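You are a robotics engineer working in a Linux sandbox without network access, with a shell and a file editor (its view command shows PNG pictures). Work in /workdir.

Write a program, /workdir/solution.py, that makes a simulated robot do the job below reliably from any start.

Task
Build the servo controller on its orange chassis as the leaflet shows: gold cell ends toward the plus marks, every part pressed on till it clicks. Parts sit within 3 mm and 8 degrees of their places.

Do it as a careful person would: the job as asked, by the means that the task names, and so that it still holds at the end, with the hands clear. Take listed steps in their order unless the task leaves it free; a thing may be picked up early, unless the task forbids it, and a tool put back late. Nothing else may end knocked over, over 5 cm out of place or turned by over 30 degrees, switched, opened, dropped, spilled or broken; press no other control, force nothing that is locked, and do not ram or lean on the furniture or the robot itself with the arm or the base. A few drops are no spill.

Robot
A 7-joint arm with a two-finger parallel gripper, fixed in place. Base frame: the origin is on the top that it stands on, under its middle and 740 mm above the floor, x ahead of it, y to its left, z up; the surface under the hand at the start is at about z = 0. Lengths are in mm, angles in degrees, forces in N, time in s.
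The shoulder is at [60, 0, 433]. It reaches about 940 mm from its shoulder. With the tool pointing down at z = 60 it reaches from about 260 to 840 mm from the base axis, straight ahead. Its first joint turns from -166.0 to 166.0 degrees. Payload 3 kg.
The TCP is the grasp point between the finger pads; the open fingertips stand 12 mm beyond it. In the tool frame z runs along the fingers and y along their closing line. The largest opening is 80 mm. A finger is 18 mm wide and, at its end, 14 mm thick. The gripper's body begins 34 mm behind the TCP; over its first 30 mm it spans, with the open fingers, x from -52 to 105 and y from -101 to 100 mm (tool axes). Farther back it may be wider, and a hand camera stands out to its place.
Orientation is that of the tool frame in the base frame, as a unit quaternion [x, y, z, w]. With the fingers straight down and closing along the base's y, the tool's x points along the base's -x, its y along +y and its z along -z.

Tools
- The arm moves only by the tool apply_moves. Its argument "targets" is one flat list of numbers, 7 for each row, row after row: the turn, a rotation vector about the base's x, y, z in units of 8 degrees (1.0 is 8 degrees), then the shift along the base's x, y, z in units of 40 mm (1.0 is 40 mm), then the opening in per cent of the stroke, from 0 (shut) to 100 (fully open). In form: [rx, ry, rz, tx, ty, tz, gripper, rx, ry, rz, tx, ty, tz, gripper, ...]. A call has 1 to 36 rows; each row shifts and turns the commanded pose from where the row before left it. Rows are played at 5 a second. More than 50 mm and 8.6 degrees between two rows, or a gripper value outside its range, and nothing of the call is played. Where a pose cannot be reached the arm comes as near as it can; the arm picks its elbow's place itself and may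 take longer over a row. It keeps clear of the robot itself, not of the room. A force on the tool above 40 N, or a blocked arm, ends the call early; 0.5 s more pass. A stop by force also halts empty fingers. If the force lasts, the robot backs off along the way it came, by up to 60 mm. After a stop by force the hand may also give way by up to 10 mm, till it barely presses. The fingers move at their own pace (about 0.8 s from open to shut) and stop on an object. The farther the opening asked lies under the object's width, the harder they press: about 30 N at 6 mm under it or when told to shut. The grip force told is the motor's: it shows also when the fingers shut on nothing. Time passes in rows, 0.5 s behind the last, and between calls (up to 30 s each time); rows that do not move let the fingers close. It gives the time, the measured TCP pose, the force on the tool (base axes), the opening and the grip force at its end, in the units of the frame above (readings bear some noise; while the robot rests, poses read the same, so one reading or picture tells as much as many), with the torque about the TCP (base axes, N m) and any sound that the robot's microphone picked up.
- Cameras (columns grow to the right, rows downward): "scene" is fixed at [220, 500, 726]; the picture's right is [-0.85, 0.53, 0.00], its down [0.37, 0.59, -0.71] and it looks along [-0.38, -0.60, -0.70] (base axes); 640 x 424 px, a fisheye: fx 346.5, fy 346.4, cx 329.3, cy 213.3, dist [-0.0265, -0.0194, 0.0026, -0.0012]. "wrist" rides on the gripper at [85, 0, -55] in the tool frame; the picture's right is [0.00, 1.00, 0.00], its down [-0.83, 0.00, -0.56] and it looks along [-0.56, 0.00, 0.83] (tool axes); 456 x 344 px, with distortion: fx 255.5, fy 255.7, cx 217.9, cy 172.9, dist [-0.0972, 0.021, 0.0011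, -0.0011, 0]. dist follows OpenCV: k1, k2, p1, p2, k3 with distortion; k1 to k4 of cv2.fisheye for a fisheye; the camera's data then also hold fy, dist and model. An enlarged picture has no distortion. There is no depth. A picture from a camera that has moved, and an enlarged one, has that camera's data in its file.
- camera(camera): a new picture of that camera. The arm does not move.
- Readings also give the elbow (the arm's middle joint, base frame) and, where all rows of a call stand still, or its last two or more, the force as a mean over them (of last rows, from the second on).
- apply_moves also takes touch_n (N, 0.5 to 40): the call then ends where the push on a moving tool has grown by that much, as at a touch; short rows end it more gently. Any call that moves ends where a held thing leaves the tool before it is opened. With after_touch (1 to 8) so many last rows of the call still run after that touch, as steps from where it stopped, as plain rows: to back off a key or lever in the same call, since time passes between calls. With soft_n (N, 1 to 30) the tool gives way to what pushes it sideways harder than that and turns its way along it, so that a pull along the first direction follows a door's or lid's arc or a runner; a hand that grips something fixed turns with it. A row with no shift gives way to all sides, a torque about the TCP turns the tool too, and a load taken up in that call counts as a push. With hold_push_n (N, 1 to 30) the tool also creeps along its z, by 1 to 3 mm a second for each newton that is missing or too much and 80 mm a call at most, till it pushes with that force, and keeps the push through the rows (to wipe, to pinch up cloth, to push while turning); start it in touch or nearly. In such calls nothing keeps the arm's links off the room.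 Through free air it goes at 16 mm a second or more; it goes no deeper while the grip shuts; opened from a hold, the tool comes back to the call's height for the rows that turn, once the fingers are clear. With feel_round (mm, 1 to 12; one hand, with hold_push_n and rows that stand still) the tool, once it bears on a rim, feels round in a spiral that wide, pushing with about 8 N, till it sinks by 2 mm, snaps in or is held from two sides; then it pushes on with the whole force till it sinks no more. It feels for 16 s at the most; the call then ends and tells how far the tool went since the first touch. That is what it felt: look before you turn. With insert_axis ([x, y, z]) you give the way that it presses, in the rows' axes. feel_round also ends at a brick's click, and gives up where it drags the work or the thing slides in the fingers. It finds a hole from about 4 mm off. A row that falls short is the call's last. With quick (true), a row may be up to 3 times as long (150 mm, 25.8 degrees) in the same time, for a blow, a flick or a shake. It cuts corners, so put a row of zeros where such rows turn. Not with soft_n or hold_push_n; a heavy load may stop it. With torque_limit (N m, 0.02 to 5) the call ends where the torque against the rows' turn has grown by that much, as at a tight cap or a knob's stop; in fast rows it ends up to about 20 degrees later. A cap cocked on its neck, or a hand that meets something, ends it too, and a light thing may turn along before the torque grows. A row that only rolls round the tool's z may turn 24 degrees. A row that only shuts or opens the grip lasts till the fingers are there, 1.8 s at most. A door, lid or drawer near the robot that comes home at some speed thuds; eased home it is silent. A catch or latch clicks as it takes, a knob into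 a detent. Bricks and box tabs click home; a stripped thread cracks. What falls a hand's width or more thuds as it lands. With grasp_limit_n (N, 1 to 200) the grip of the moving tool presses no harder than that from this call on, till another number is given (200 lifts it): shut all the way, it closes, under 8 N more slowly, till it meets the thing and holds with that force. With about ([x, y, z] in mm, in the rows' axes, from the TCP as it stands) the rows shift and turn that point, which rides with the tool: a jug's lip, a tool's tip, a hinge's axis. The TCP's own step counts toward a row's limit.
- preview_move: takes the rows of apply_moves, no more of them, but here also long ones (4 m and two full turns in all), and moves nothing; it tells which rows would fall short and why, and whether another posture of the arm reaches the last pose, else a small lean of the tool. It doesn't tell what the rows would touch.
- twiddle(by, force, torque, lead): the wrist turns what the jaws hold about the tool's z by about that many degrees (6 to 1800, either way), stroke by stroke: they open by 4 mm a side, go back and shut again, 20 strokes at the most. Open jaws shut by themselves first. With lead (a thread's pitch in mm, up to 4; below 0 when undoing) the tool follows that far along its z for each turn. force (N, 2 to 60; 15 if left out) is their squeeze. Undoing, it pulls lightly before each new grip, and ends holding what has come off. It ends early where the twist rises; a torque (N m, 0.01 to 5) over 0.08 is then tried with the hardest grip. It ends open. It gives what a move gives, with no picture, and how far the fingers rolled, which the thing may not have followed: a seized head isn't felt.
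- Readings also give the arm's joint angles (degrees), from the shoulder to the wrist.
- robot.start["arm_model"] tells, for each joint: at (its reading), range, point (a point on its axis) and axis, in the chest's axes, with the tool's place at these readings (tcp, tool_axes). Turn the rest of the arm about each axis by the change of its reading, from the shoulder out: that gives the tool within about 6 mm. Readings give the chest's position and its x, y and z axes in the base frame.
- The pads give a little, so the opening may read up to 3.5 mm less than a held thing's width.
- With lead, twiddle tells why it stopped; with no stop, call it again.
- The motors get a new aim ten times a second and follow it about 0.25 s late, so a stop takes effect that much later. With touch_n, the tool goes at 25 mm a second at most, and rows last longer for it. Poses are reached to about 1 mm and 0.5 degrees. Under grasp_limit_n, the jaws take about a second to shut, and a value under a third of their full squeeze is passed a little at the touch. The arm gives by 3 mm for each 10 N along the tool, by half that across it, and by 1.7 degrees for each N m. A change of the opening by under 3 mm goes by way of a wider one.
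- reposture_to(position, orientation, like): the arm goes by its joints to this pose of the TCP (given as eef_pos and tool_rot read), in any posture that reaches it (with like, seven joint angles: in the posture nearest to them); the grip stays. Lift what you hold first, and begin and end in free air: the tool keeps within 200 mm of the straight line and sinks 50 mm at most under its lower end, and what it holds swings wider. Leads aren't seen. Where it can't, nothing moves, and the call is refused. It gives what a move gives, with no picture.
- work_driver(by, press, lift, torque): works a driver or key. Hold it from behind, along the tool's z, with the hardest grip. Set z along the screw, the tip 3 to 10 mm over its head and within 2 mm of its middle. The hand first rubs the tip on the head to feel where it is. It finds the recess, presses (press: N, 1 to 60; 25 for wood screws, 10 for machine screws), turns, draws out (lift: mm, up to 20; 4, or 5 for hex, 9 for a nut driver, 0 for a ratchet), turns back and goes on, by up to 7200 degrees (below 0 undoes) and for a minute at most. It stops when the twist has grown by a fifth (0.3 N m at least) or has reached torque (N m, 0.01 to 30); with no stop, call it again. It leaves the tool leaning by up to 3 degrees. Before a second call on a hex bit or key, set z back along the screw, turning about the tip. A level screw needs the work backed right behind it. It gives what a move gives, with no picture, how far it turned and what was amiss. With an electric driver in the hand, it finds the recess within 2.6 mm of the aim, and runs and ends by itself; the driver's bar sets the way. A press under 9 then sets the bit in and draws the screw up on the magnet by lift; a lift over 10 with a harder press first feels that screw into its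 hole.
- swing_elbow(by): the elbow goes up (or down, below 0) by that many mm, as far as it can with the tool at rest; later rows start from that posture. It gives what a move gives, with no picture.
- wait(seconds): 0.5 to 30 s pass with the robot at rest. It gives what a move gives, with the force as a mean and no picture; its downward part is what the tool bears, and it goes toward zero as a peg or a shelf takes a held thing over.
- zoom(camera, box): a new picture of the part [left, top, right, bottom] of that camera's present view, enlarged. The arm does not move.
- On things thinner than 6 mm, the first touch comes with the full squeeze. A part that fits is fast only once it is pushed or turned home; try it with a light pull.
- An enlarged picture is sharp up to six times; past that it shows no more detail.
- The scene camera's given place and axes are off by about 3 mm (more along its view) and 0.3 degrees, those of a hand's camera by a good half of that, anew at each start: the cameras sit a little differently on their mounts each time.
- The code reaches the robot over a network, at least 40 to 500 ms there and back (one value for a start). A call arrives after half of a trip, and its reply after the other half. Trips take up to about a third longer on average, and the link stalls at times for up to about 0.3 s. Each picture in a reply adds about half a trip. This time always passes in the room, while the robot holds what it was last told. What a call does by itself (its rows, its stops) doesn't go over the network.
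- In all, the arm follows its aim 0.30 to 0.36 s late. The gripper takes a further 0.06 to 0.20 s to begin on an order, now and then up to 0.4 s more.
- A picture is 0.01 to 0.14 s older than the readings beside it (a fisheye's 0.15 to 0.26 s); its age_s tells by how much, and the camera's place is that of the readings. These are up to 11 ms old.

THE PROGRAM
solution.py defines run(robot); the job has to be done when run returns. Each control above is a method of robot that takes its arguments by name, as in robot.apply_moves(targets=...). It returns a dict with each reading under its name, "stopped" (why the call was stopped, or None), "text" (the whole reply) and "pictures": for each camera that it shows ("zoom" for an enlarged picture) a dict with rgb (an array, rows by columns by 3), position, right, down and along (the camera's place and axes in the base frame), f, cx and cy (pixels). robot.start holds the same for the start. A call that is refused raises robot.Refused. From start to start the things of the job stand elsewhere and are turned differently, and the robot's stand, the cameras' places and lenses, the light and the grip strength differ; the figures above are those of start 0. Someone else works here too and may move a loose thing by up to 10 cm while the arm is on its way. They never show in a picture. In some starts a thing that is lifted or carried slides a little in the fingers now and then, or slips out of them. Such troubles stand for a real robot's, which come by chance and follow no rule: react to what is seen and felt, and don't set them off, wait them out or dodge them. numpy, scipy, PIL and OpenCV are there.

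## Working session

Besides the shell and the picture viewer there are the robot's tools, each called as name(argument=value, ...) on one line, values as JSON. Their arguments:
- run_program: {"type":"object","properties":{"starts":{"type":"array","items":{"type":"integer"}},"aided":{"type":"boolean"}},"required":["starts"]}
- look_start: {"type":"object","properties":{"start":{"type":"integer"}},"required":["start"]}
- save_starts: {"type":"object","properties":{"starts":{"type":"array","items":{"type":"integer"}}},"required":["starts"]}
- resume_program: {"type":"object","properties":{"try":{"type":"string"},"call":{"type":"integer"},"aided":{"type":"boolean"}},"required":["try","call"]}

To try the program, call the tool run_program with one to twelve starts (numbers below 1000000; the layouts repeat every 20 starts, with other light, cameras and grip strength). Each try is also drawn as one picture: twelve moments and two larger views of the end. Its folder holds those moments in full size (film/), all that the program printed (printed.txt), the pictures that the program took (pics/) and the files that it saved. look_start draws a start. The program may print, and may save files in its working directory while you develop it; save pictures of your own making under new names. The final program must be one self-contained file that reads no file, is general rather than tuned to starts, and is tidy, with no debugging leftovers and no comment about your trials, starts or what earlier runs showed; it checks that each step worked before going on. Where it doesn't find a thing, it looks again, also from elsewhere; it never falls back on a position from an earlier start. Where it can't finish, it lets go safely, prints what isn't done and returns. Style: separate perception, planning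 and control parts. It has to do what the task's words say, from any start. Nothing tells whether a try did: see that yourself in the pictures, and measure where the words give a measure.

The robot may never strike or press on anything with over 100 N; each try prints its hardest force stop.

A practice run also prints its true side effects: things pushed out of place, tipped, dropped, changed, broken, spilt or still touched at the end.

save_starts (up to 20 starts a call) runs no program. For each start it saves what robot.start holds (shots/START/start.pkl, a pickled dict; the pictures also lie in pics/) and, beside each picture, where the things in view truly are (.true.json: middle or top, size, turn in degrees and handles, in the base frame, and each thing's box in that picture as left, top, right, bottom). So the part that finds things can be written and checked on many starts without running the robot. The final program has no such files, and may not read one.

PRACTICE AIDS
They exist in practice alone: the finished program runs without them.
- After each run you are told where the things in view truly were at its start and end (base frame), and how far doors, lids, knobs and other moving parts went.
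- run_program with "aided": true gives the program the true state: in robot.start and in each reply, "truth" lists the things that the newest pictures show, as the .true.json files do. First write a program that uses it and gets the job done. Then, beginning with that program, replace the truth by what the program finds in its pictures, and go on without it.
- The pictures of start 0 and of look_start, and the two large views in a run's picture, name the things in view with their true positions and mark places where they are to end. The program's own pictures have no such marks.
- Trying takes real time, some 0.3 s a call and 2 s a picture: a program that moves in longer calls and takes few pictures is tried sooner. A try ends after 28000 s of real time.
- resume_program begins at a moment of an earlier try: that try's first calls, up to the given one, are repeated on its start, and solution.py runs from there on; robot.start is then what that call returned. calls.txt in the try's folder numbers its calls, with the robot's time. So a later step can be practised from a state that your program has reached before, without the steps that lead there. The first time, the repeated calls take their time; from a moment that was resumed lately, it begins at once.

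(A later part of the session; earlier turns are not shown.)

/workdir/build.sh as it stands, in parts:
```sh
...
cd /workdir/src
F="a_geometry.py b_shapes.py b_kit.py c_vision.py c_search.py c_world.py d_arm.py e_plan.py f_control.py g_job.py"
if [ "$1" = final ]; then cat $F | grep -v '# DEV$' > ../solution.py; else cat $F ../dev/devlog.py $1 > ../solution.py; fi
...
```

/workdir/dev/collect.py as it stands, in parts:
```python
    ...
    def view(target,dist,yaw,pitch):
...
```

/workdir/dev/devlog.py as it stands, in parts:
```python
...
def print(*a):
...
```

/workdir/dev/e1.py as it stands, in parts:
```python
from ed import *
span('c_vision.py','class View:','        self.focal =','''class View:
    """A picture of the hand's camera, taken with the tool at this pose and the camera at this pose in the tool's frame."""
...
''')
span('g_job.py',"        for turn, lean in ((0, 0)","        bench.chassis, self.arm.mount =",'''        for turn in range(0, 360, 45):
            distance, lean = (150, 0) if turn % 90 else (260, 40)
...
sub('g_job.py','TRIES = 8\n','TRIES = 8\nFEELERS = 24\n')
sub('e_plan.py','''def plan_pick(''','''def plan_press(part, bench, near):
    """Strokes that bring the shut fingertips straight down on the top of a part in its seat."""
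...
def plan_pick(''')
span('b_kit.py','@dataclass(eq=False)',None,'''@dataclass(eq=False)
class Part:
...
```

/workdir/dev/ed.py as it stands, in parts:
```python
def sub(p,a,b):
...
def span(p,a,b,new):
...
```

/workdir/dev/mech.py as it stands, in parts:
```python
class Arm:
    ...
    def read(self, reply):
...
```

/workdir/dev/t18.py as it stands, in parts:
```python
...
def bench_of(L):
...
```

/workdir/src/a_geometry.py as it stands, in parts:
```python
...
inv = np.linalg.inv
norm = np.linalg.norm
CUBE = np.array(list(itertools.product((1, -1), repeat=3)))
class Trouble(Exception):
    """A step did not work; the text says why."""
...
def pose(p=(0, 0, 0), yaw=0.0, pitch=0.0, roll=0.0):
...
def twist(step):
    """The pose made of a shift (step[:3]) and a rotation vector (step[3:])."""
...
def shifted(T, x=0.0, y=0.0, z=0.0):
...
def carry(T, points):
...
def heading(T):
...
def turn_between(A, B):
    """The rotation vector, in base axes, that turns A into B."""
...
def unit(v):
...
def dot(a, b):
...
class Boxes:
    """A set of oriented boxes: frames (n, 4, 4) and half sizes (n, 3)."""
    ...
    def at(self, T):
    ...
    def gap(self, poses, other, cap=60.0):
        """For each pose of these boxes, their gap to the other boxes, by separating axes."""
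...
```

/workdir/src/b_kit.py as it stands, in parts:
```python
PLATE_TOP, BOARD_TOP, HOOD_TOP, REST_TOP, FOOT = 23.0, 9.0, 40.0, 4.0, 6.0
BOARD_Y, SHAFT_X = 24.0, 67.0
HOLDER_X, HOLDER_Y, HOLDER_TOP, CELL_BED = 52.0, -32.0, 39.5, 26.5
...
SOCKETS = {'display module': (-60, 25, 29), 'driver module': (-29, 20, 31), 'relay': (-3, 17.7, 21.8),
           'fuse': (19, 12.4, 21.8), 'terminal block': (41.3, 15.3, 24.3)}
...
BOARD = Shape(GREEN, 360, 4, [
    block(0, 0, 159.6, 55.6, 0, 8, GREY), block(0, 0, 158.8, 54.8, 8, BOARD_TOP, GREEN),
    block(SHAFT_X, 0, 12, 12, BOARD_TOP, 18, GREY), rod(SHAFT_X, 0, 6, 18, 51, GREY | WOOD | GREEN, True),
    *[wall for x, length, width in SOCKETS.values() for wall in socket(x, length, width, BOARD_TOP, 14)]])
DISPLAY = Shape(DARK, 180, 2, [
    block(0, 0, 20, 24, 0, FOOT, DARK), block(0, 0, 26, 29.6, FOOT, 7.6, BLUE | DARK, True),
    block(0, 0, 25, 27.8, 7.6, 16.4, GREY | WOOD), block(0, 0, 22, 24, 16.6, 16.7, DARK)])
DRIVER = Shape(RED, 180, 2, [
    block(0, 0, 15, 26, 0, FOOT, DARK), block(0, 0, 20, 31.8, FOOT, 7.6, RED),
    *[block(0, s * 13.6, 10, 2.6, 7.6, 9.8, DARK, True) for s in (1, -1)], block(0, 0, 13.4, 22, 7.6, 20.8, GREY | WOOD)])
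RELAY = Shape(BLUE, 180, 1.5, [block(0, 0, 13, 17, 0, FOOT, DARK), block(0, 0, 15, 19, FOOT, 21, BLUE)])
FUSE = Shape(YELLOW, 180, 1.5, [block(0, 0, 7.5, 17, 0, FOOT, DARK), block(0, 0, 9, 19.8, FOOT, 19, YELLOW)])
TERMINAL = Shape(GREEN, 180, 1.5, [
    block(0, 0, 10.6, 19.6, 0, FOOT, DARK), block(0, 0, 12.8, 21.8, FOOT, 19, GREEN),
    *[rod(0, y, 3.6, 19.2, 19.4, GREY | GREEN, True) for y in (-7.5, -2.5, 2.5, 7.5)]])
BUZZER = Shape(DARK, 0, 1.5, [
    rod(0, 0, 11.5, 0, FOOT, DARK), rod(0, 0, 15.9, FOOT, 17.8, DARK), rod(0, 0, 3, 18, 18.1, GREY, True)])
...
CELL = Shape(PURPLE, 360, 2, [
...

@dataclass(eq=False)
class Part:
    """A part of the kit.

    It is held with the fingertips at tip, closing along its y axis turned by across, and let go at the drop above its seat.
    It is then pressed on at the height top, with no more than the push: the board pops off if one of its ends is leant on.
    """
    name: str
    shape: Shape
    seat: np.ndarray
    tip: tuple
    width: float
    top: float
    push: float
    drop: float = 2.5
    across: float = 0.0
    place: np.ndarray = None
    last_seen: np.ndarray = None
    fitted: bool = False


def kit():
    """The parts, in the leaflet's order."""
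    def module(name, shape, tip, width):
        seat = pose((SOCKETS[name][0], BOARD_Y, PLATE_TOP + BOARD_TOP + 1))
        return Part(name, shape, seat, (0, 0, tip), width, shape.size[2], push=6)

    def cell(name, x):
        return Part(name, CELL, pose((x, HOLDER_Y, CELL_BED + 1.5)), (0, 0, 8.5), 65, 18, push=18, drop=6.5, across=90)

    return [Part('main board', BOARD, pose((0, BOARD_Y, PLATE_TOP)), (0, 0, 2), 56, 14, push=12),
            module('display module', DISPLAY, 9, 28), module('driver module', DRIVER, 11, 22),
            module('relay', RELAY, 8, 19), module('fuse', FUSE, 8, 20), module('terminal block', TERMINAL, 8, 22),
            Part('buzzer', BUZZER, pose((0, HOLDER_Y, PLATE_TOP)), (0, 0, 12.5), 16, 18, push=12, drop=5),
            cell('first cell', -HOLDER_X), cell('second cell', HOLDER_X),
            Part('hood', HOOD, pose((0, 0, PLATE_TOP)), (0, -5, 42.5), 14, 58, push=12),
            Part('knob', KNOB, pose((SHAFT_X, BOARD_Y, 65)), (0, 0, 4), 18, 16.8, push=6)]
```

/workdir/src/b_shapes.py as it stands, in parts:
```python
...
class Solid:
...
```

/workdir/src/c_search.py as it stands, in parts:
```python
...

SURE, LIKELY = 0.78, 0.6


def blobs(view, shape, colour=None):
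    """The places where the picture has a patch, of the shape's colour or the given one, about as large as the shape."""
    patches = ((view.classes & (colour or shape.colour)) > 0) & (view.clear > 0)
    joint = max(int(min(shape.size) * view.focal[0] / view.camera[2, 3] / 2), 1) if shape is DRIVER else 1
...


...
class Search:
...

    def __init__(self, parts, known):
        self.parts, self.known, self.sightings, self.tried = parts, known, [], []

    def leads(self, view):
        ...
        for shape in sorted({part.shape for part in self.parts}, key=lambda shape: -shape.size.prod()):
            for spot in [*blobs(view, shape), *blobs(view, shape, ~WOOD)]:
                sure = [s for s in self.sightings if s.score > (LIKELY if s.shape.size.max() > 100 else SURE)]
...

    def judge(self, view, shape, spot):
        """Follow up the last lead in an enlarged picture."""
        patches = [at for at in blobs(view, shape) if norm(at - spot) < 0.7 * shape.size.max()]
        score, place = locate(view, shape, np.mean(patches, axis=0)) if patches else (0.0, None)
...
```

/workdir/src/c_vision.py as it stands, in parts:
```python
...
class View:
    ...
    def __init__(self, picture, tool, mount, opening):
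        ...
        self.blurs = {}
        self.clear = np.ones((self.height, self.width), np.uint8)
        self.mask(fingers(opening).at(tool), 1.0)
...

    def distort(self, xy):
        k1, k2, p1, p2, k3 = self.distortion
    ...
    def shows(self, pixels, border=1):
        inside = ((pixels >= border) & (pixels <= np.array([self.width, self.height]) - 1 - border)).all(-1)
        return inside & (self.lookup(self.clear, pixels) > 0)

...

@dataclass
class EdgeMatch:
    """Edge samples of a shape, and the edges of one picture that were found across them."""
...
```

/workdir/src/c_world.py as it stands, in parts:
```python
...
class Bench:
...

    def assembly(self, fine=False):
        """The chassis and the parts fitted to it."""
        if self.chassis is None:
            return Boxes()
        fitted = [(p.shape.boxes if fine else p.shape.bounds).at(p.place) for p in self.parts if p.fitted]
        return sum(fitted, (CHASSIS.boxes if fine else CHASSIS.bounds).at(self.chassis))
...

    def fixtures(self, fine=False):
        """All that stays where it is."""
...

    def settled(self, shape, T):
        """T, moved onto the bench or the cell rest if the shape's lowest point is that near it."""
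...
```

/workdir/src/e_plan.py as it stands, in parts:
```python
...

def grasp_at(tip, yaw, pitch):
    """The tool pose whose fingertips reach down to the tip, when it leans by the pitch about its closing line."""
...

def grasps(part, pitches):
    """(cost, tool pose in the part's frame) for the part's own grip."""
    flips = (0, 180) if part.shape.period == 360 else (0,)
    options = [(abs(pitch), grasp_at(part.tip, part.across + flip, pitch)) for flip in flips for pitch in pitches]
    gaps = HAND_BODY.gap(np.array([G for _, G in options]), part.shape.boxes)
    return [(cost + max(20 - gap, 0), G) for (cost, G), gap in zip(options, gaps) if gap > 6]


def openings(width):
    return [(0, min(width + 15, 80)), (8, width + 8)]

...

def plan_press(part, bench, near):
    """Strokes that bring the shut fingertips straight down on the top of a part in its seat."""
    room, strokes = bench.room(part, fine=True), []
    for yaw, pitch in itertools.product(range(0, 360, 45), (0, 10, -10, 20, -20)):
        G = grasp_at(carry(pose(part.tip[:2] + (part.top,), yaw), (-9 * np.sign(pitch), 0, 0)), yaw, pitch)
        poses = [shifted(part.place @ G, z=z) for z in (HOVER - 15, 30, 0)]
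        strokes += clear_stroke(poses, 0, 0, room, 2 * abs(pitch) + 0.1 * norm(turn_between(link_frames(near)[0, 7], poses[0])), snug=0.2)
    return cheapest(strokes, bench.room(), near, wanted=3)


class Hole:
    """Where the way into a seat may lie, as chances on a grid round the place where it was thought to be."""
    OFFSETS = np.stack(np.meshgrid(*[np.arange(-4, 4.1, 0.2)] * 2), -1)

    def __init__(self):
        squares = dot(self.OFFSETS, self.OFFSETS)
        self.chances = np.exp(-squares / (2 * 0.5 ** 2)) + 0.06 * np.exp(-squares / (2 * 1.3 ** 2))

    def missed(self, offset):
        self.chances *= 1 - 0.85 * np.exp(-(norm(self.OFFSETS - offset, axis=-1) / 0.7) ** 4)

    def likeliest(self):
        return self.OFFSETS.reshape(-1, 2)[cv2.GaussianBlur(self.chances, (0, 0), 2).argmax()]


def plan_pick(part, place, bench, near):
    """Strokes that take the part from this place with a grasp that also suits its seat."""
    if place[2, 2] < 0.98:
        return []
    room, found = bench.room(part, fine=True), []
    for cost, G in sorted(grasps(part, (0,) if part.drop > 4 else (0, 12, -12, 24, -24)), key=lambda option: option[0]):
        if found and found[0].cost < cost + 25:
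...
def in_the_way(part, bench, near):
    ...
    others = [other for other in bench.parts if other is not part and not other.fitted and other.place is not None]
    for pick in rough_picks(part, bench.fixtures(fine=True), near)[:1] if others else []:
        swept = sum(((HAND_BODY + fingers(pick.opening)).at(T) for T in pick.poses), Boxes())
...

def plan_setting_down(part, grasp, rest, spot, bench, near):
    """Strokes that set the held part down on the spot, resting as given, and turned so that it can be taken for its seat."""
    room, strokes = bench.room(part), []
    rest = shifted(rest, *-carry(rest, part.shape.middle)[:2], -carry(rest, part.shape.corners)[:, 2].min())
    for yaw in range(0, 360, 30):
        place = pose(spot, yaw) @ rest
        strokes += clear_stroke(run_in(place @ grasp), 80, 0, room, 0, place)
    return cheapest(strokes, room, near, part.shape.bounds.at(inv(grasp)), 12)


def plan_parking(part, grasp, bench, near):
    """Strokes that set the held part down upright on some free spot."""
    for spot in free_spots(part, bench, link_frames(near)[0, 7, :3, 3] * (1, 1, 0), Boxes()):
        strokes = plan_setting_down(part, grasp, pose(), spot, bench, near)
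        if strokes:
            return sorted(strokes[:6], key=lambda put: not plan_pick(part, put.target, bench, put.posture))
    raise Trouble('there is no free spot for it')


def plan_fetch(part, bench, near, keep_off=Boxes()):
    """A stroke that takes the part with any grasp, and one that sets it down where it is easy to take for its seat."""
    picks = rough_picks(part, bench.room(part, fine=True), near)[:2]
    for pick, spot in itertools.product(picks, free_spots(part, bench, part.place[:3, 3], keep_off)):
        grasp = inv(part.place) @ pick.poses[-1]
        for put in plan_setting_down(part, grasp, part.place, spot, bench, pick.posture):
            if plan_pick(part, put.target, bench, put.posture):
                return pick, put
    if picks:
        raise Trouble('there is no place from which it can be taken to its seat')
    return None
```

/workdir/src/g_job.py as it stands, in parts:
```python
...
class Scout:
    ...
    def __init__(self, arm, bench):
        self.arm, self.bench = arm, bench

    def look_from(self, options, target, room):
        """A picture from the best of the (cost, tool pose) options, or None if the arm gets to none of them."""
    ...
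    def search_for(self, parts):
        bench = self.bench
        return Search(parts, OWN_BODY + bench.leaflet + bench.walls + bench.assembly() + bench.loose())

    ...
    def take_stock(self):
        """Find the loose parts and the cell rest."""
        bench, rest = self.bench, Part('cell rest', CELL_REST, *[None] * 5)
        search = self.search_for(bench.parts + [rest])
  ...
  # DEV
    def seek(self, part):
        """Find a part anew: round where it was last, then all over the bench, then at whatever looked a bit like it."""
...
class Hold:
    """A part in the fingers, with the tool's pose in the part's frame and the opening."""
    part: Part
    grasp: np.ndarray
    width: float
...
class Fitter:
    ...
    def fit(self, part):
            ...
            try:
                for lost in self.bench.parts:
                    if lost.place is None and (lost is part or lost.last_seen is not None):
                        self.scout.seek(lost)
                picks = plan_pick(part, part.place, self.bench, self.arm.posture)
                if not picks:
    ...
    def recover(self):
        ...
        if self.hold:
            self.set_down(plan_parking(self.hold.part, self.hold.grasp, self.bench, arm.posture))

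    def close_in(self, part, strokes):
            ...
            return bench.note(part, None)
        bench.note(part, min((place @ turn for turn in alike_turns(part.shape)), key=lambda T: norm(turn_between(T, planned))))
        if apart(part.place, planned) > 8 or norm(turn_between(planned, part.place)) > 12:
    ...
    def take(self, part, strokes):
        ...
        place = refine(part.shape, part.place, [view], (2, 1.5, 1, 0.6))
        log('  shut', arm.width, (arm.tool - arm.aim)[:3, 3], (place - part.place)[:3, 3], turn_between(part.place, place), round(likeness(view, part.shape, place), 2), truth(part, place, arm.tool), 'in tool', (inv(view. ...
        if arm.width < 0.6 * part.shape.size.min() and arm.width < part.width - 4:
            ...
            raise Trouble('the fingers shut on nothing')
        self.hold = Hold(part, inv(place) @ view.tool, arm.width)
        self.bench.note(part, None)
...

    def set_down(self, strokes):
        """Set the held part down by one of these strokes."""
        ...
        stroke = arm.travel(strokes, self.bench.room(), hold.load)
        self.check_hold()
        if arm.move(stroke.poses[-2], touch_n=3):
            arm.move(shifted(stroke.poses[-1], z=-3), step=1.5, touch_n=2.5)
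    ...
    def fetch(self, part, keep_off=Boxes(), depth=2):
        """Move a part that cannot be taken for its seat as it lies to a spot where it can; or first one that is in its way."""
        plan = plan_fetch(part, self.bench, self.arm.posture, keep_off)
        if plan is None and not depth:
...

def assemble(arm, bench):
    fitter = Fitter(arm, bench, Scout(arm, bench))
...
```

View /workdir/dev/m.png

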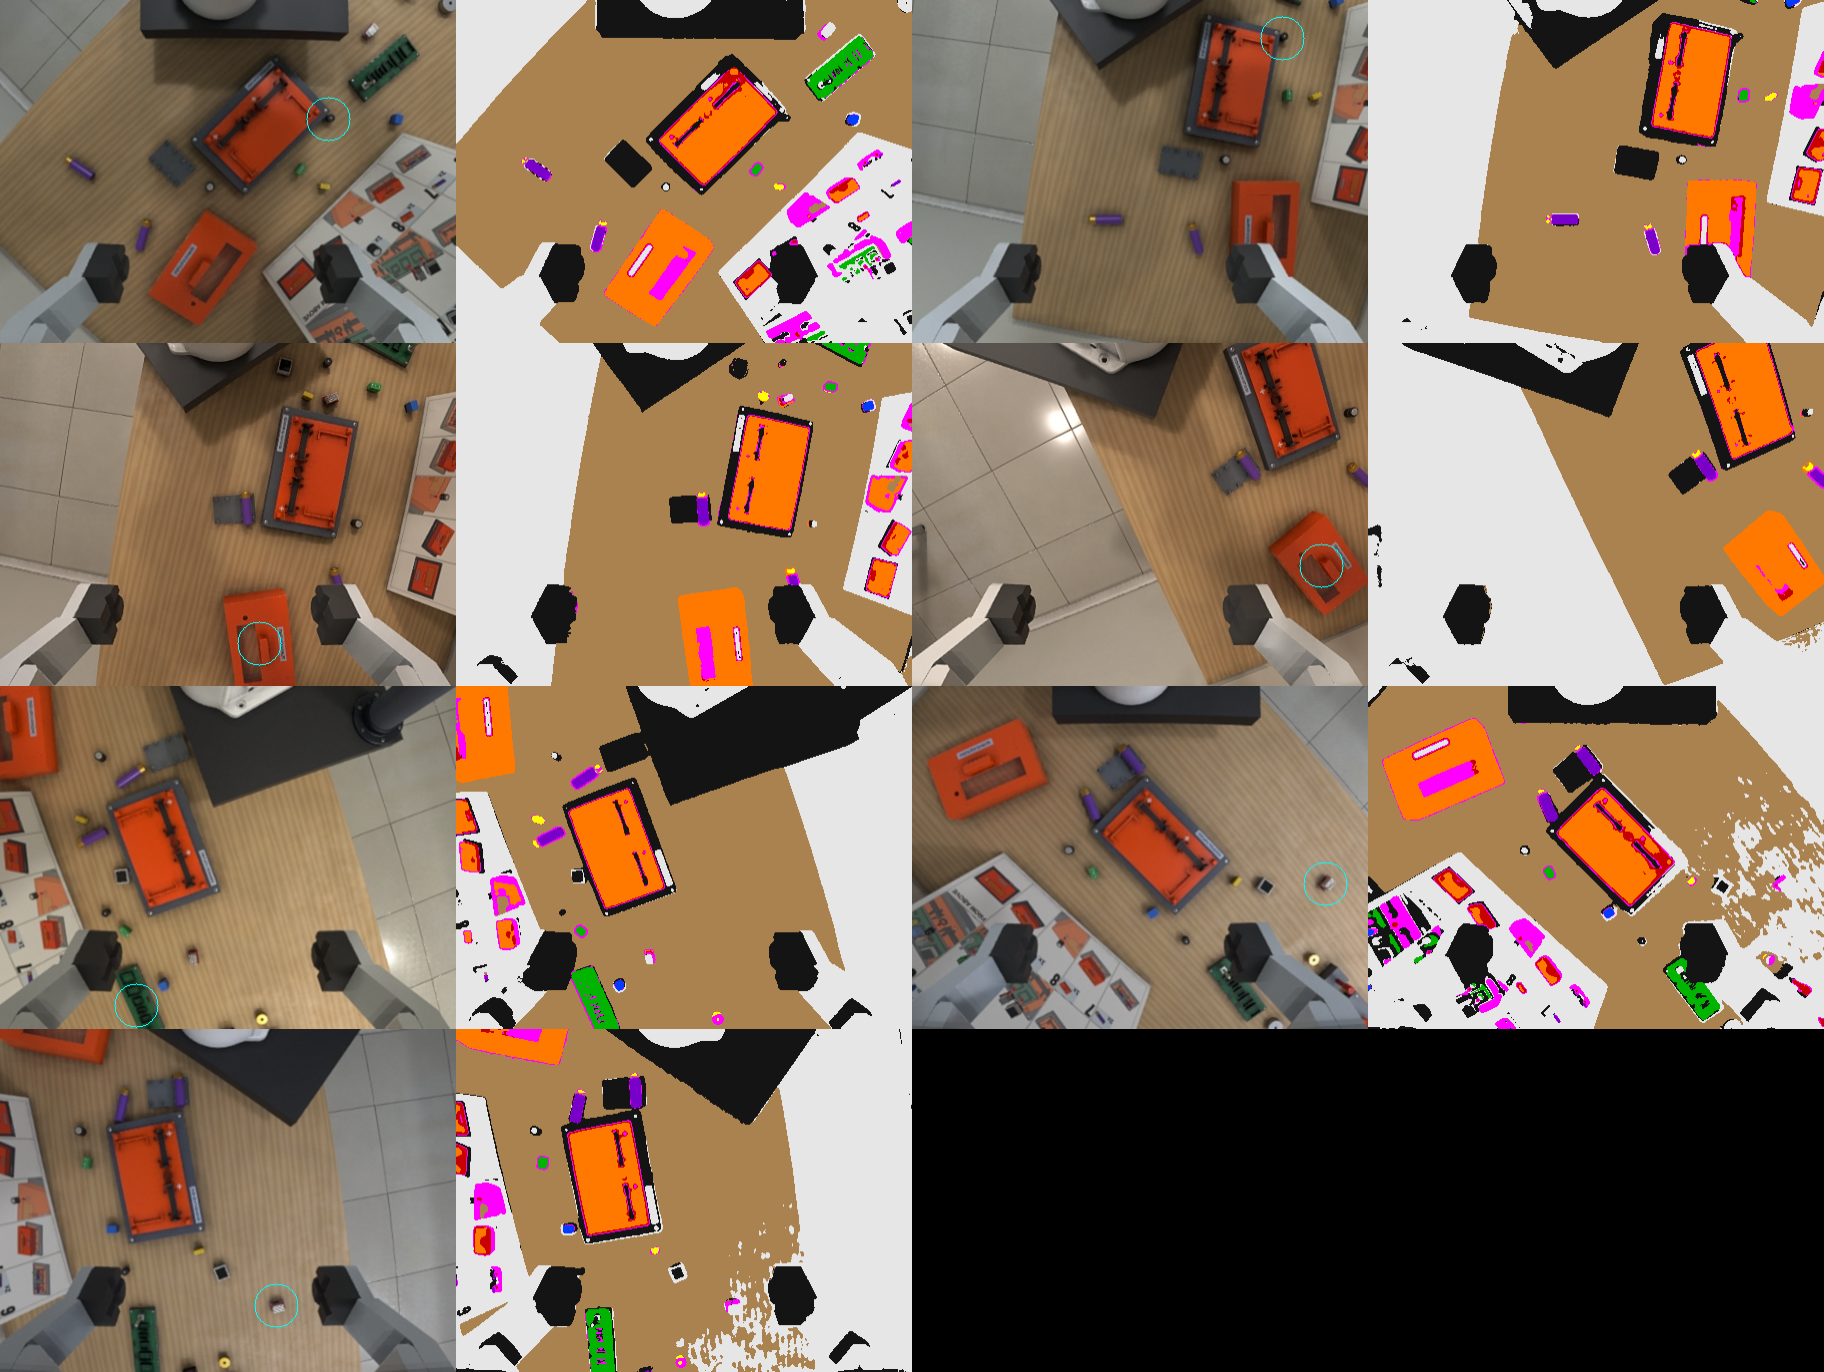

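```bash
cd /workdir/dev; cp -r ../src ../src_bak3; cat > /tmp/e.py <<'EOF'
from ed import *
# --- kit
span('b_kit.py', '@dataclass(eq=False)\nclass Part', None, '''@dataclass(eq=False)
class Part:
    """A part of the kit.

    It is held with the fingertips at one of its tips, closing along its y axis turned by across, and let go at the drop above
    its seat. It is then pressed on at its top, with no more than the push: the board pops off if one of its ends is leant on.
    """
    name: str
    shape: Shape
    seat: np.ndarray = None
    tips: list = None
    width: float = None
    top: tuple = None
    push: float = 6.0
    drop: float = 2.5
    across: float = 0.0
    place: np.ndarray = None
    last_seen: np.ndarray = None
    fitted: bool = False


def kit():
    """The parts, in the leaflet's order."""
    def module(name, shape, tip, width):
        seat = pose((SOCKETS[name][0], BOARD_Y, PLATE_TOP + BOARD_TOP + 1))
        return Part(name, shape, seat, [(0, 0, tip)], width, (0, 0, shape.size[2]))

    def cell(name, x):
        return Part(name, CELL, pose((x, HOLDER_Y, CELL_BED + 1.5)), [(0.6, 0, 8.5)], 65, (0, 0, 18), push=18, drop=6.5, across=90)

    return [Part('main board', BOARD, pose((0, BOARD_Y, PLATE_TOP)), [(x, 0, 2) for x in (0, 14, -14, 45, -45, 54, -54)], 56,
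                 (8, 23, BOARD_TOP), push=12),
            module('display module', DISPLAY, 9, 28), module('driver module', DRIVER, 11, 22),
            module('relay', RELAY, 8, 19), module('fuse', FUSE, 8, 20), module('terminal block', TERMINAL, 8, 22),
            Part('buzzer', BUZZER, pose((0, HOLDER_Y, PLATE_TOP)), [(0, 0, 13)], 16, (0, 0, 18), push=12, drop=4),
            cell('first cell', -HOLDER_X), cell('second cell', HOLDER_X),
            Part('hood', HOOD, pose((0, 0, PLATE_TOP)), [(0, -5, 42.5), (0, -5, 48)], 14, (0, -5, 58), push=12),
            Part('knob', KNOB, pose((SHAFT_X, BOARD_Y, 65)), [(0, 0, 4)], 18, (0, 0, 16.8))]
''')
# --- vision
span('c_vision.py', "        self.clear = np.ones(", "    def distort", '''        self.clear = ~self.covered(fingers(opening).at(tool), 1.0)

    def covered(self, boxes, slack):
        """The pixels that these boxes, grown by the slack, cover."""
        mask = np.zeros((self.height, self.width), np.uint8)
        for frame, half in zip(boxes.frames, boxes.halves):
            pixels = self.project(carry(frame, CUBE * (half + slack)))
            cv2.fillConvexPoly(mask, cv2.convexHull(np.clip(pixels, -2e4, 2e4).astype(np.int32)), 1)
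        return mask > 0

''')
sub('c_vision.py', "return inside & (self.lookup(self.clear, pixels) > 0)", "return inside & self.lookup(self.clear, pixels)")
sub('c_search.py', '''def blobs(view, shape, colour=None):
    """The places where the picture has a patch, of the shape's colour or the given one, about as large as the shape."""
    patches = ((view.classes & (colour or shape.colour)) > 0) & (view.clear > 0)''', '''def blobs(view, shape, colour=None, but=Boxes()):
    """The places where the picture has a patch, of the shape's colour or the given one, about as large as the shape."""
    patches = ((view.classes & (colour or shape.colour)) > 0) & view.clear & ~view.covered(but, 2.0)''')
sub('c_search.py', '''    def __init__(self, parts, known):
        self.parts, self.known, self.sightings, self.tried = parts, known, [], []''', '''    def __init__(self, parts, assembly, known):
        self.parts, self.assembly, self.known, self.sightings, self.tried = parts, assembly, known, [], []''')
sub('c_search.py', "for spot in [*blobs(view, shape), *blobs(view, shape, ~WOOD)]:", "for spot in [*blobs(view, shape, but=self.assembly), *blobs(view, shape, ~WOOD, self.assembly)]:")
sub('c_search.py', "patches = [at for at in blobs(view, shape) if", "patches = [at for at in blobs(view, shape, but=self.assembly) if")
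# --- world
sub('c_world.py', '''    def assembly(self, fine=False):
        """The chassis and the parts fitted to it."""''', '''    def assembly(self, but=None, fine=False):
        """The chassis and the parts fitted to it."""''')
sub('c_world.py', "for p in self.parts if p.fitted]", "for p in self.parts if p.fitted and p is not but]")
span('c_world.py', "    def fixtures(", "    def settled", '''    def fixtures(self):
        return self.walls + self.scene_camera + self.leaflet + self.cell_rest + self.strangers

    def room(self, but=None, fine=False):
        """All that the arm must keep off, but for one part."""
        return self.fixtures() + self.assembly(but, fine) + self.loose(but)

''')
# --- plan
span('e_plan.py', "def grasps(part, pitches):", "def openings", '''def grasps(part, pitches):
    """(cost, tool pose in the part's frame) for the part's own grip, the best first."""
    flips = (0, 180) if part.shape.period == 360 else (0,)
    options = [(abs(pitch) + norm(np.subtract(tip, part.tips[0])), grasp_at(tip, part.across + flip, pitch))
               for tip, flip, pitch in itertools.product(part.tips, flips, pitches)]
    gaps = HAND_BODY.gap(np.array([G for _, G in options]), part.shape.boxes)
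    return sorted([(cost + max(20 - gap, 0), G) for (cost, G), gap in zip(options, gaps) if gap > 6], key=lambda option: option[0])


''')
sub('e_plan.py', "for cost, G in sorted(grasps(part, (0,) if part.drop > 4 else (0, 12, -12, 24, -24)), key=lambda option: option[0]):", "for cost, G in grasps(part, (0,) if part.drop > 3 else (0, 12, -12, 24, -24)):")
span('e_plan.py', "def plan_press(", "def plan_pick", '''def plan_press(part, bench, near):
    """Strokes that bring the shut fingertips straight down on the top of a part in its seat."""
    room, now, strokes = bench.room(part, fine=True), link_frames(near)[0, 7], []
    for yaw, pitch in itertools.product(range(0, 360, 45), (0, 10, -10, 20, -20)):
        T = part.place @ grasp_at(carry(pose(part.top, yaw), (-9 * np.sign(pitch), 0, 0)), yaw, pitch)
        cost = 2 * abs(pitch) + 0.1 * norm(turn_between(now, T))
        strokes += clear_stroke([shifted(T, z=z) for z in (HOVER - 15, 30, 0)], 0, 0, room, cost, snug=0.2)
    return cheapest(strokes, bench.room(), near, wanted=3)


class Hole:
    """Where the way into a seat may lie, as chances on a grid round the place where it was thought to be."""
    OFFSETS = np.stack(np.meshgrid(*[np.arange(-4, 4.1, 0.2)] * 2), -1)

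    def __init__(self):
        squares = dot(self.OFFSETS, self.OFFSETS)
        self.chances = np.exp(-squares / (2 * 0.5 ** 2)) + 0.06 * np.exp(-squares / (2 * 1.3 ** 2))

    def missed(self, offset, push):
        """The part stood on the rim at this offset. A sideways push comes from the edge of the way in, and points to it."""
        self.chances *= 1 - 0.85 * np.exp(-(norm(self.OFFSETS - offset, axis=-1) / 0.7) ** 4)
        self.chances *= 1.2 + np.tanh(dot(self.OFFSETS - offset, unit(push)) * max(norm(push) - 0.8, 0))

    def likeliest(self):
        return self.OFFSETS.reshape(-1, 2)[cv2.GaussianBlur(self.chances, (0, 0), 2).argmax()]


''')
sub('e_plan.py', "rough_picks(part, bench.fixtures(fine=True), near)", "rough_picks(part, bench.fixtures() + bench.assembly(fine=True), near)")
span('e_plan.py', "def plan_setting_down(", None, '''def plan_setting_down(part, grasp, rest, spot, bench, near):
    """Strokes that set the held part down on the spot, resting as given and turned any way."""
    room, strokes = bench.room(part), []
    rest = shifted(rest, *-carry(rest, part.shape.middle)[:2], -carry(rest, part.shape.corners)[:, 2].min())
    for yaw in range(0, 360, 30):
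        place = pose(spot, yaw) @ rest
        strokes += clear_stroke(run_in(place @ grasp), 80, 0, room, 0, place)
    return cheapest(strokes, room, near, part.shape.bounds.at(inv(grasp)), 12)


def plan_parking(part, grasp, rest, bench, near, keep_off):
    """Strokes that set the held part down on a free spot, and whether it can be taken for its seat from there."""
    fallback = []
    for spot in free_spots(part, bench, link_frames(near)[0, 7, :3, 3] * (1, 1, 0), keep_off):
        puts = plan_setting_down(part, grasp, rest, spot, bench, near)
        good = list(itertools.islice((put for put in puts if plan_pick(part, put.target, bench, put.posture)), 2))
        if good:
            return good, True
        fallback = fallback or puts
    return fallback, False


def plan_fetch(part, bench, near, keep_off):
    """Strokes that take the part with any grasp by which it can be set down where it is easy to take for its seat."""
    picks = rough_picks(part, bench.room(part, fine=True), near)
    for pick in picks[:3]:
        if plan_parking(part, inv(part.place) @ pick.poses[-1], part.place, bench, pick.posture, keep_off)[1]:
            return [pick]
    if picks:
        raise Trouble('there is no place from which it can be taken to its seat')
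    return []
''')
# --- job
sub('g_job.py', '''        return Search(parts, OWN_BODY + bench.leaflet + bench.walls + bench.assembly() + bench.loose())''', '''        return Search(parts, bench.assembly(fine=True), OWN_BODY + bench.leaflet + bench.walls + bench.loose())''')
sub('g_job.py', "Part('cell rest', CELL_REST, *[None] * 5)", "Part('cell rest', CELL_REST)")
sub('g_job.py', "        self.arm, self.bench = arm, bench\n\n    def look_from", "        self.arm, self.bench, self.random = arm, bench, np.random.default_rng(0)\n\n    def look_from")
span('g_job.py', "    def seek(self, part):", "@dataclass\nclass Hold", '''    def seek(self, parts):
        """Find parts anew: round where they were last, then all over the bench, and at whatever looks a bit like them."""
        bench, search = self.bench, self.search_for(parts)

        def looks():
            for near in (part.last_seen * (1, 1, 0) for part in parts if part.last_seen is not None):
                yield self.look_at(near, 330)
                yield self.look_at(near, 400, heading(self.arm.tool) + 270)
            for radius in (520, 260):
                for bearing in (-90, -45, 0, 45, 90):
                    yield self.overlook(bearing + self.random.uniform(-15, 15), radius + self.random.uniform(-50, 50), bench.room())
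                for hint in sorted((s for s in search.sightings if s.score < GOOD), key=lambda sighting: -sighting.score)[:4]:
                    yield self.look_at(hint.place[:3, 3], 220 + hint.shape.size.max() / 2)

        for _ in filter(None, looks()):
            self.scan(search)
            log('  seek', [p.name for p in parts], [(round(s.score, 2), s.place[:3, 3]) for s in search.sightings])  # DEV
            if len(list(search.best(GOOD))) == len(parts):
                break
        for part, sighting in search.best(LIKELY):
            bench.note(part, sighting.place)
        bench.map_out()


''')
sub('c_search.py', "SURE, LIKELY = 0.78, 0.6", "SURE, GOOD, LIKELY = 0.78, 0.68, 0.6")
sub('g_job.py', '''    """A part in the fingers, with the tool's pose in the part's frame and the opening."""
    part: Part
''', '''    """A part in the fingers, with the pose that it rested in, the tool's pose in the part's frame, and the opening."""
    part: Part
    rest: np.ndarray
''')
span('g_job.py', "                for lost in self.bench.parts:", "                picks = plan_pick", '''                lost = [other for other in self.bench.parts if other.place is None]
                if lost:
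                    self.scout.seek(lost)
                if part.place is None:
                    raise Trouble('it was not found')
''')
sub('g_job.py', "            self.set_down(plan_parking(self.hold.part, self.hold.grasp, self.bench, arm.posture))", "            self.park()")
sub('g_job.py', '''        log('  shut', arm.width''', '''        if likeness(view, part.shape, place) < 0.5:
            turned = locate(view, part.shape, carry(part.place, part.shape.middle), [part.place])
            place = max((likeness(view, part.shape, place) + 0.1, place), turned, key=lambda fit: fit[0])[1]
            place = nearest_alike(part.shape, place, part.place)
        log('  shut', arm.width''')
sub('g_job.py', "min((place @ turn for turn in alike_turns(part.shape)), key=lambda T: norm(turn_between(T, planned)))", "nearest_alike(part.shape, place, planned)")
sub('e_plan.py', "def grasp_at(", '''def nearest_alike(shape, T, wanted):
    """Of the poses in which the shape looks as it does at T, the one that is turned least from the wanted one."""
    return min((T @ turn for turn in alike_turns(shape)), key=lambda alike: norm(turn_between(alike, wanted)))


def grasp_at(''')
sub('g_job.py', "Hold(part, inv(place) @ view.tool, arm.width)", "Hold(part, place, inv(place) @ view.tool, arm.width)")
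span('g_job.py', "    def set_down(self, strokes):", "        self.check_hold()\n        if arm.move(stroke", '''    def park(self, keep_off=Boxes()):
        """Set the held part down on a free spot."""
        arm, hold = self.arm, self.hold
        strokes, _ = plan_parking(hold.part, hold.grasp, hold.rest, self.bench, arm.posture, keep_off)
        stroke = arm.travel(strokes, self.bench.room(), hold.load)
        log(' park at', stroke.target[:2, 3], 'lean', round(np.degrees(np.arccos(-0.99999 * stroke.poses[-1][2, 2]))))  # DEV
''')
span('g_job.py', "        plan = plan_fetch(", "def assemble", '''        picks = plan_fetch(part, self.bench, self.arm.posture, keep_off)
        if not picks and not depth:
            raise Trouble('there is no room to take it')
        if not picks:
            other, needed = in_the_way(part, self.bench, self.arm.posture)
            print(f'The {other.name} is in the way of the {part.name}.')
            self.fetch(other, keep_off + needed, depth - 1)
        elif self.take(part, picks):
            self.park(keep_off)

    def seat(self, part):
        """Lower the held part into its seat, let go of it there, and press it on."""
        arm, bench, hold = self.arm, self.bench, self.hold
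        centred = hold.grasp @ pose((0, carry(inv(hold.grasp), part.tips[0])[1], 0))
        stroke = arm.travel(plan_seating(part, centred, bench, arm.posture), bench.room(), hold.load)
        log(' seat', round(stroke.cost), arm.posture.round(), 'centred by', (inv(hold.grasp) @ centred)[:3, 3])  # DEV
        goal, clicks = stroke.target @ centred, arm.clicks
        arm.go(shifted(goal, z=LINE_UP), touch_n=4)
        self.find_way_in(part, goal)
        self.let_go(RELEASE + 1)
        bench.note(part, stroke.target)
        arm.go(shifted(arm.aim, z=20), step=7)
        arm.go(shifted(goal, z=HOVER))
        if arm.clicks <= clicks and not self.press(part):
            raise Trouble('it did not click')
        part.fitted = True

    def find_way_in(self, part, goal):
        """Lower the held part till it is just over its seat; where it stands on a rim, lift it a little and try beside that."""
        arm, hole = self.arm, Hole()
        for _ in range(FEELERS):
            if arm.ease_down(goal[2, 3] + part.drop, 0.4 * part.push):
                log('  in   ', (inv(goal) @ arm.tool)[:3, 3], arm.force @ goal[:3, :3])  # DEV
                return
            log('  touch', (inv(goal) @ arm.tool)[:3, 3], arm.force @ goal[:3, :3])  # DEV
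            self.check_hold()
            hole.missed((arm.tool - goal)[:2, 3], arm.force[:2])
            above = arm.tool[2, 3] - goal[2, 3] + 2
            arm.go(shifted(arm.aim, z=goal[2, 3] + above - arm.aim[2, 3]))
            arm.go(shifted(goal, *hole.likeliest(), above), rests=2)
        raise Trouble('it found no way in')

    def press(self, part):
        """Press on a part that lies in its seat with the shut fingertips; tells whether it clicked."""
        arm, clicks = self.arm, self.arm.clicks
        arm.go(opening=0)
        stroke = arm.travel(plan_press(part, self.bench, arm.posture), self.bench.room())
        arm.go(shifted(stroke.poses[-1], z=14), touch_n=4)
        arm.move(shifted(stroke.poses[-1], z=part.drop + 1), step=1, rests=2, touch_n=2)
        arm.ease_down(stroke.poses[-1][2, 3] - 3, part.push)
        log('  press', part.name, (arm.tool - stroke.poses[-1])[:3, 3], arm.force, arm.clicks)  # DEV
        arm.go(stroke.poses[0])
        return arm.clicks > clicks


''')
EOF
PYTHONPATH=. python /tmp/e.py
cat > dry.py <<'EOF'
from t18 import *
import builtins, re as _re
LOG=[]
def log(*a): LOG.append(' '.join(map(str,a)))
def checkpoint(*a): pass
def keep(*a): pass
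def truth(*a): return ''
import t7, lib
G=dict(vars(lib)); G.update(log=log,checkpoint=checkpoint,keep=keep,truth=truth,print=log)
for f in ('f_control','g_job'): exec(compile(open(f'/workdir/src/{f}.py').read(),f,'exec'),G)
class FakeArm(G['Arm']):
    def __init__(self,aim):
        q=postures_for(aim); self.posture=q[comfort(q,HAND_BODY,Boxes()).argmax()]; self.tool=self.aim=aim; self.opening=self.width=80; self.clicks=0; self.force=np.zeros(3); self.held=None
    def move(self,T=None,opening=None,**k):
        if opening is not None: self.opening=min(opening,80); self.width=max(self.opening,self.held or 0)
        if T is not None:
            for s in np.linspace(0,1,5)[1:]:
                X=twist(np.r_[0,0,0,s*turn_between(self.aim,T)])@self.aim; X[:3,3]=self.aim[:3,3]+s*(T-self.aim)[:3,3]
                q=postures_for(X,1.0)
                if not len(q): raise Trouble('DRY unreachable')
                self.posture=q[norm(q-self.posture,axis=1).argmin()]
            self.tool=self.aim=T
        return True
    def ease_down(self,level,most):
        if self.opening==0 and self.held is None: self.clicks+=1
        return self.move(shifted(self.aim,z=level-self.aim[2,3]))
    def swing(self,goal): self.posture=goal; self.tool=self.aim=link_frames(goal)[0,7]
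class Dry(G['Fitter']):
    def take(self,part,strokes):
        arm=self.arm; s=arm.travel(strokes,self.bench.room()); arm.go(s.poses[-1],s.opening)
        log(' take',part.name,round(s.cost),'lean',round(np.degrees(np.arccos(-.99999*s.poses[-1][2,2]))),'at',(inv(part.place)@s.poses[-1])[:3,3].round())
        arm.held=np.ptp(carry(part.place,part.shape.corners)@s.poses[-1][:3,1]) if part.shape.size.max()<100 else part.width; arm.move(opening=0)
        self.hold=G['Hold'](part,part.place,inv(part.place)@s.poses[-1],arm.width); self.bench.note(part,None); arm.go(s.poses[0]); return True
    def let_go(self,by):
        super().let_go(by); self.arm.held=None
TRUE={(1,'buzzer'):(279,223,0),(7,'hood'):(597,-267,153),(17,'main board'):(437,540,90),(18,'driver module'):(443,417,49)}
def bench_dry(L):
    B,d=bench_of(L)
    for v in B.views: v.clear=v.clear>0
    for p in B.parts:
        if p.place is None: x,y,a=TRUE[L,p.name]; p.place=pose((x,y,0),a)
        p.place=B.settled(p.shape,p.place)
    B.map_out(); return B,d
def dry(B,aim,verbose=False):
    LOG.clear(); arm=FakeArm(aim); F=Dry(arm,B,None); G['TRIES']=4; t=time.time(); ok=True
    try:
        for p in B.parts:
            if not p.fitted: F.fit(p)
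    except Trouble as e: log('FAILED',e); ok=False
    bad=[l for l in LOG if verbose or 'Trouble' in l or 'FAILED' in l or 'way of' in l]
    return f"ok {ok} parks {sum('park' in l for l in LOG)} t {time.time()-t:.0f} "+('\n' if verbose else ' | ').join(dict.fromkeys(bad) if not verbose else bad)
if __name__=='__main__':
    Ls=[int(a) for a in sys.argv[1:] if a!='v'] or range(20)
    for L in Ls:
        B,d=bench_dry(L); builtins.print(L,B.chassis[:2,3].round(),round(heading(B.chassis)),dry(B,d['aim'],'v' in sys.argv),flush=True)
EOF
export OMP_NUM_THREADS=1 OPENBLAS_NUM_THREADS=1; (python dry.py 0 1 2 3 4 5 6 7 8 9 > /tmp/d1 2>&1 & python dry.py 10 11 12 13 14 15 16 17 18 19 > /tmp/d2 2>&1; wait); cat /tmp/d1 /tmp/d2
```

```text
Still running in the background as job /tmp/bash_jobs.1000/bbad168b0b0d (pid 3279).
```

```bash
cat /tmp/bash_jobs.1000/bbad168b0b0d/rc 2>/dev/null; ps aux | grep dry.py | head; echo; cat /tmp/d1; echo ----; cat /tmp/d2; ls /workdir /workdir/src /workdir/dev; wc -l /workdir/src/*
```

```text
agent     3309  0.0  0.0   4320  2660 ?        S    18:31   0:00 grep dry.py

0 [270. -50.] -90 ok False parks 0 t 39 Trouble with the main board: there is no clear way for the arm | FAILED the main board would not go on
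1 [297.  85.] -45 ok False parks 0 t 48 Trouble with the main board: there is no clear way for the arm | FAILED the main board would not go on
2 [270. -50.] -90 ok False parks 0 t 36 Trouble with the main board: there is no clear way for the arm | FAILED the main board would not go on
3 [ 191. -191.] -135 ok False parks 1 t 344 Trouble with the driver module: there is no place from which it can be taken to its seat | FAILED the driver module would not go on
4 [270.  50.] -90 ok False parks 0 t 30 Trouble with the main board: there is no clear way for the arm | FAILED the main board would not go on
5 [270. 150.] -90 ok False parks 0 t 25 Trouble with the main board: there is no clear way for the arm | FAILED the main board would not go on
6 [270. 250.] -90 ok False parks 4 t 11 Trouble with the main board: there is no clear way for the arm | FAILED the main board would not go on
7 [368.  14.] -45 ok False parks 0 t 41 Trouble with the main board: there is no clear way for the arm | FAILED the main board would not go on
----
10 [270.  50.] -90 ok True parks 6 t 20 Trouble with the main board: there is no clear way for the arm
11 [368. -14.] -135 ok False parks 0 t 1 Trouble with the main board: there is no room to take it | FAILED the main board would not go on
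12 [297. -85.] -135 ok True parks 3 t 15 
13 [270. 150.] -90 ok True parks 2 t 10 
14 [270. 150.] -90 ok True parks 4 t 16 
15 [ 270. -150.] -90 ok False parks 1 t 9 Trouble with the relay: there is no room to take it | FAILED the relay would not go on
16 [270.  50.] -90 ok False parks 0 t 33 Trouble with the main board: there is no clear way for the arm | FAILED the main board would not go on
17 [270. 250.] -90 ok False parks 0 t 11 Trouble with the main board: there is no clear way for the arm | FAILED there is no clear way for the arm
18 [368.  56.] -135 ok False parks 2 t 13 Trouble with the second cell: there is no room to take it | FAILED the second cell would not go on
19 [297. -85.] -135 ok True parks 2 t 11 
/workdir:
__pycache__
brief.sh
build.sh
dev
m_scene.png
pics
res.sh
runs
shots
solution.py
src
src_bak1
src_bak2
src_bak3
start0

/workdir/dev:
base.py
collect.py
devlog.py
dry.py
e1.py
ed.py
exp1.py
exp2.py
kin.py
kin0.py
l1.png
l2.png
l3.png
l4.png
leaf.png
lib.py
m.png
m2.png
mech.py
mech2.py
mount0.npy
o1.txt
resume.py
t.py
t1.py
t10.py
t11.py
t12.py
t13.py
t14.py
t15.py
t16.py
t17.py
t18.py
t2.py
t3.py
t4.py
t5.py
t6.py
t7.py
t8.py
t9.py
util.py

/workdir/src:
a_geometry.py
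b_kit.py
b_shapes.py
c_search.py
c_vision.py
c_world.py
d_arm.py
e_plan.py
f_control.py
g_job.py
  131 /workdir/src/a_geometry.py
   91 /workdir/src/b_kit.py
  109 /workdir/src/b_shapes.py
  167 /workdir/src/c_search.py
  170 /workdir/src/c_vision.py
  101 /workdir/src/c_world.py
  180 /workdir/src/d_arm.py
  228 /workdir/src/e_plan.py
  123 /workdir/src/f_control.py
  338 /workdir/src/g_job.py
 1638 total
```

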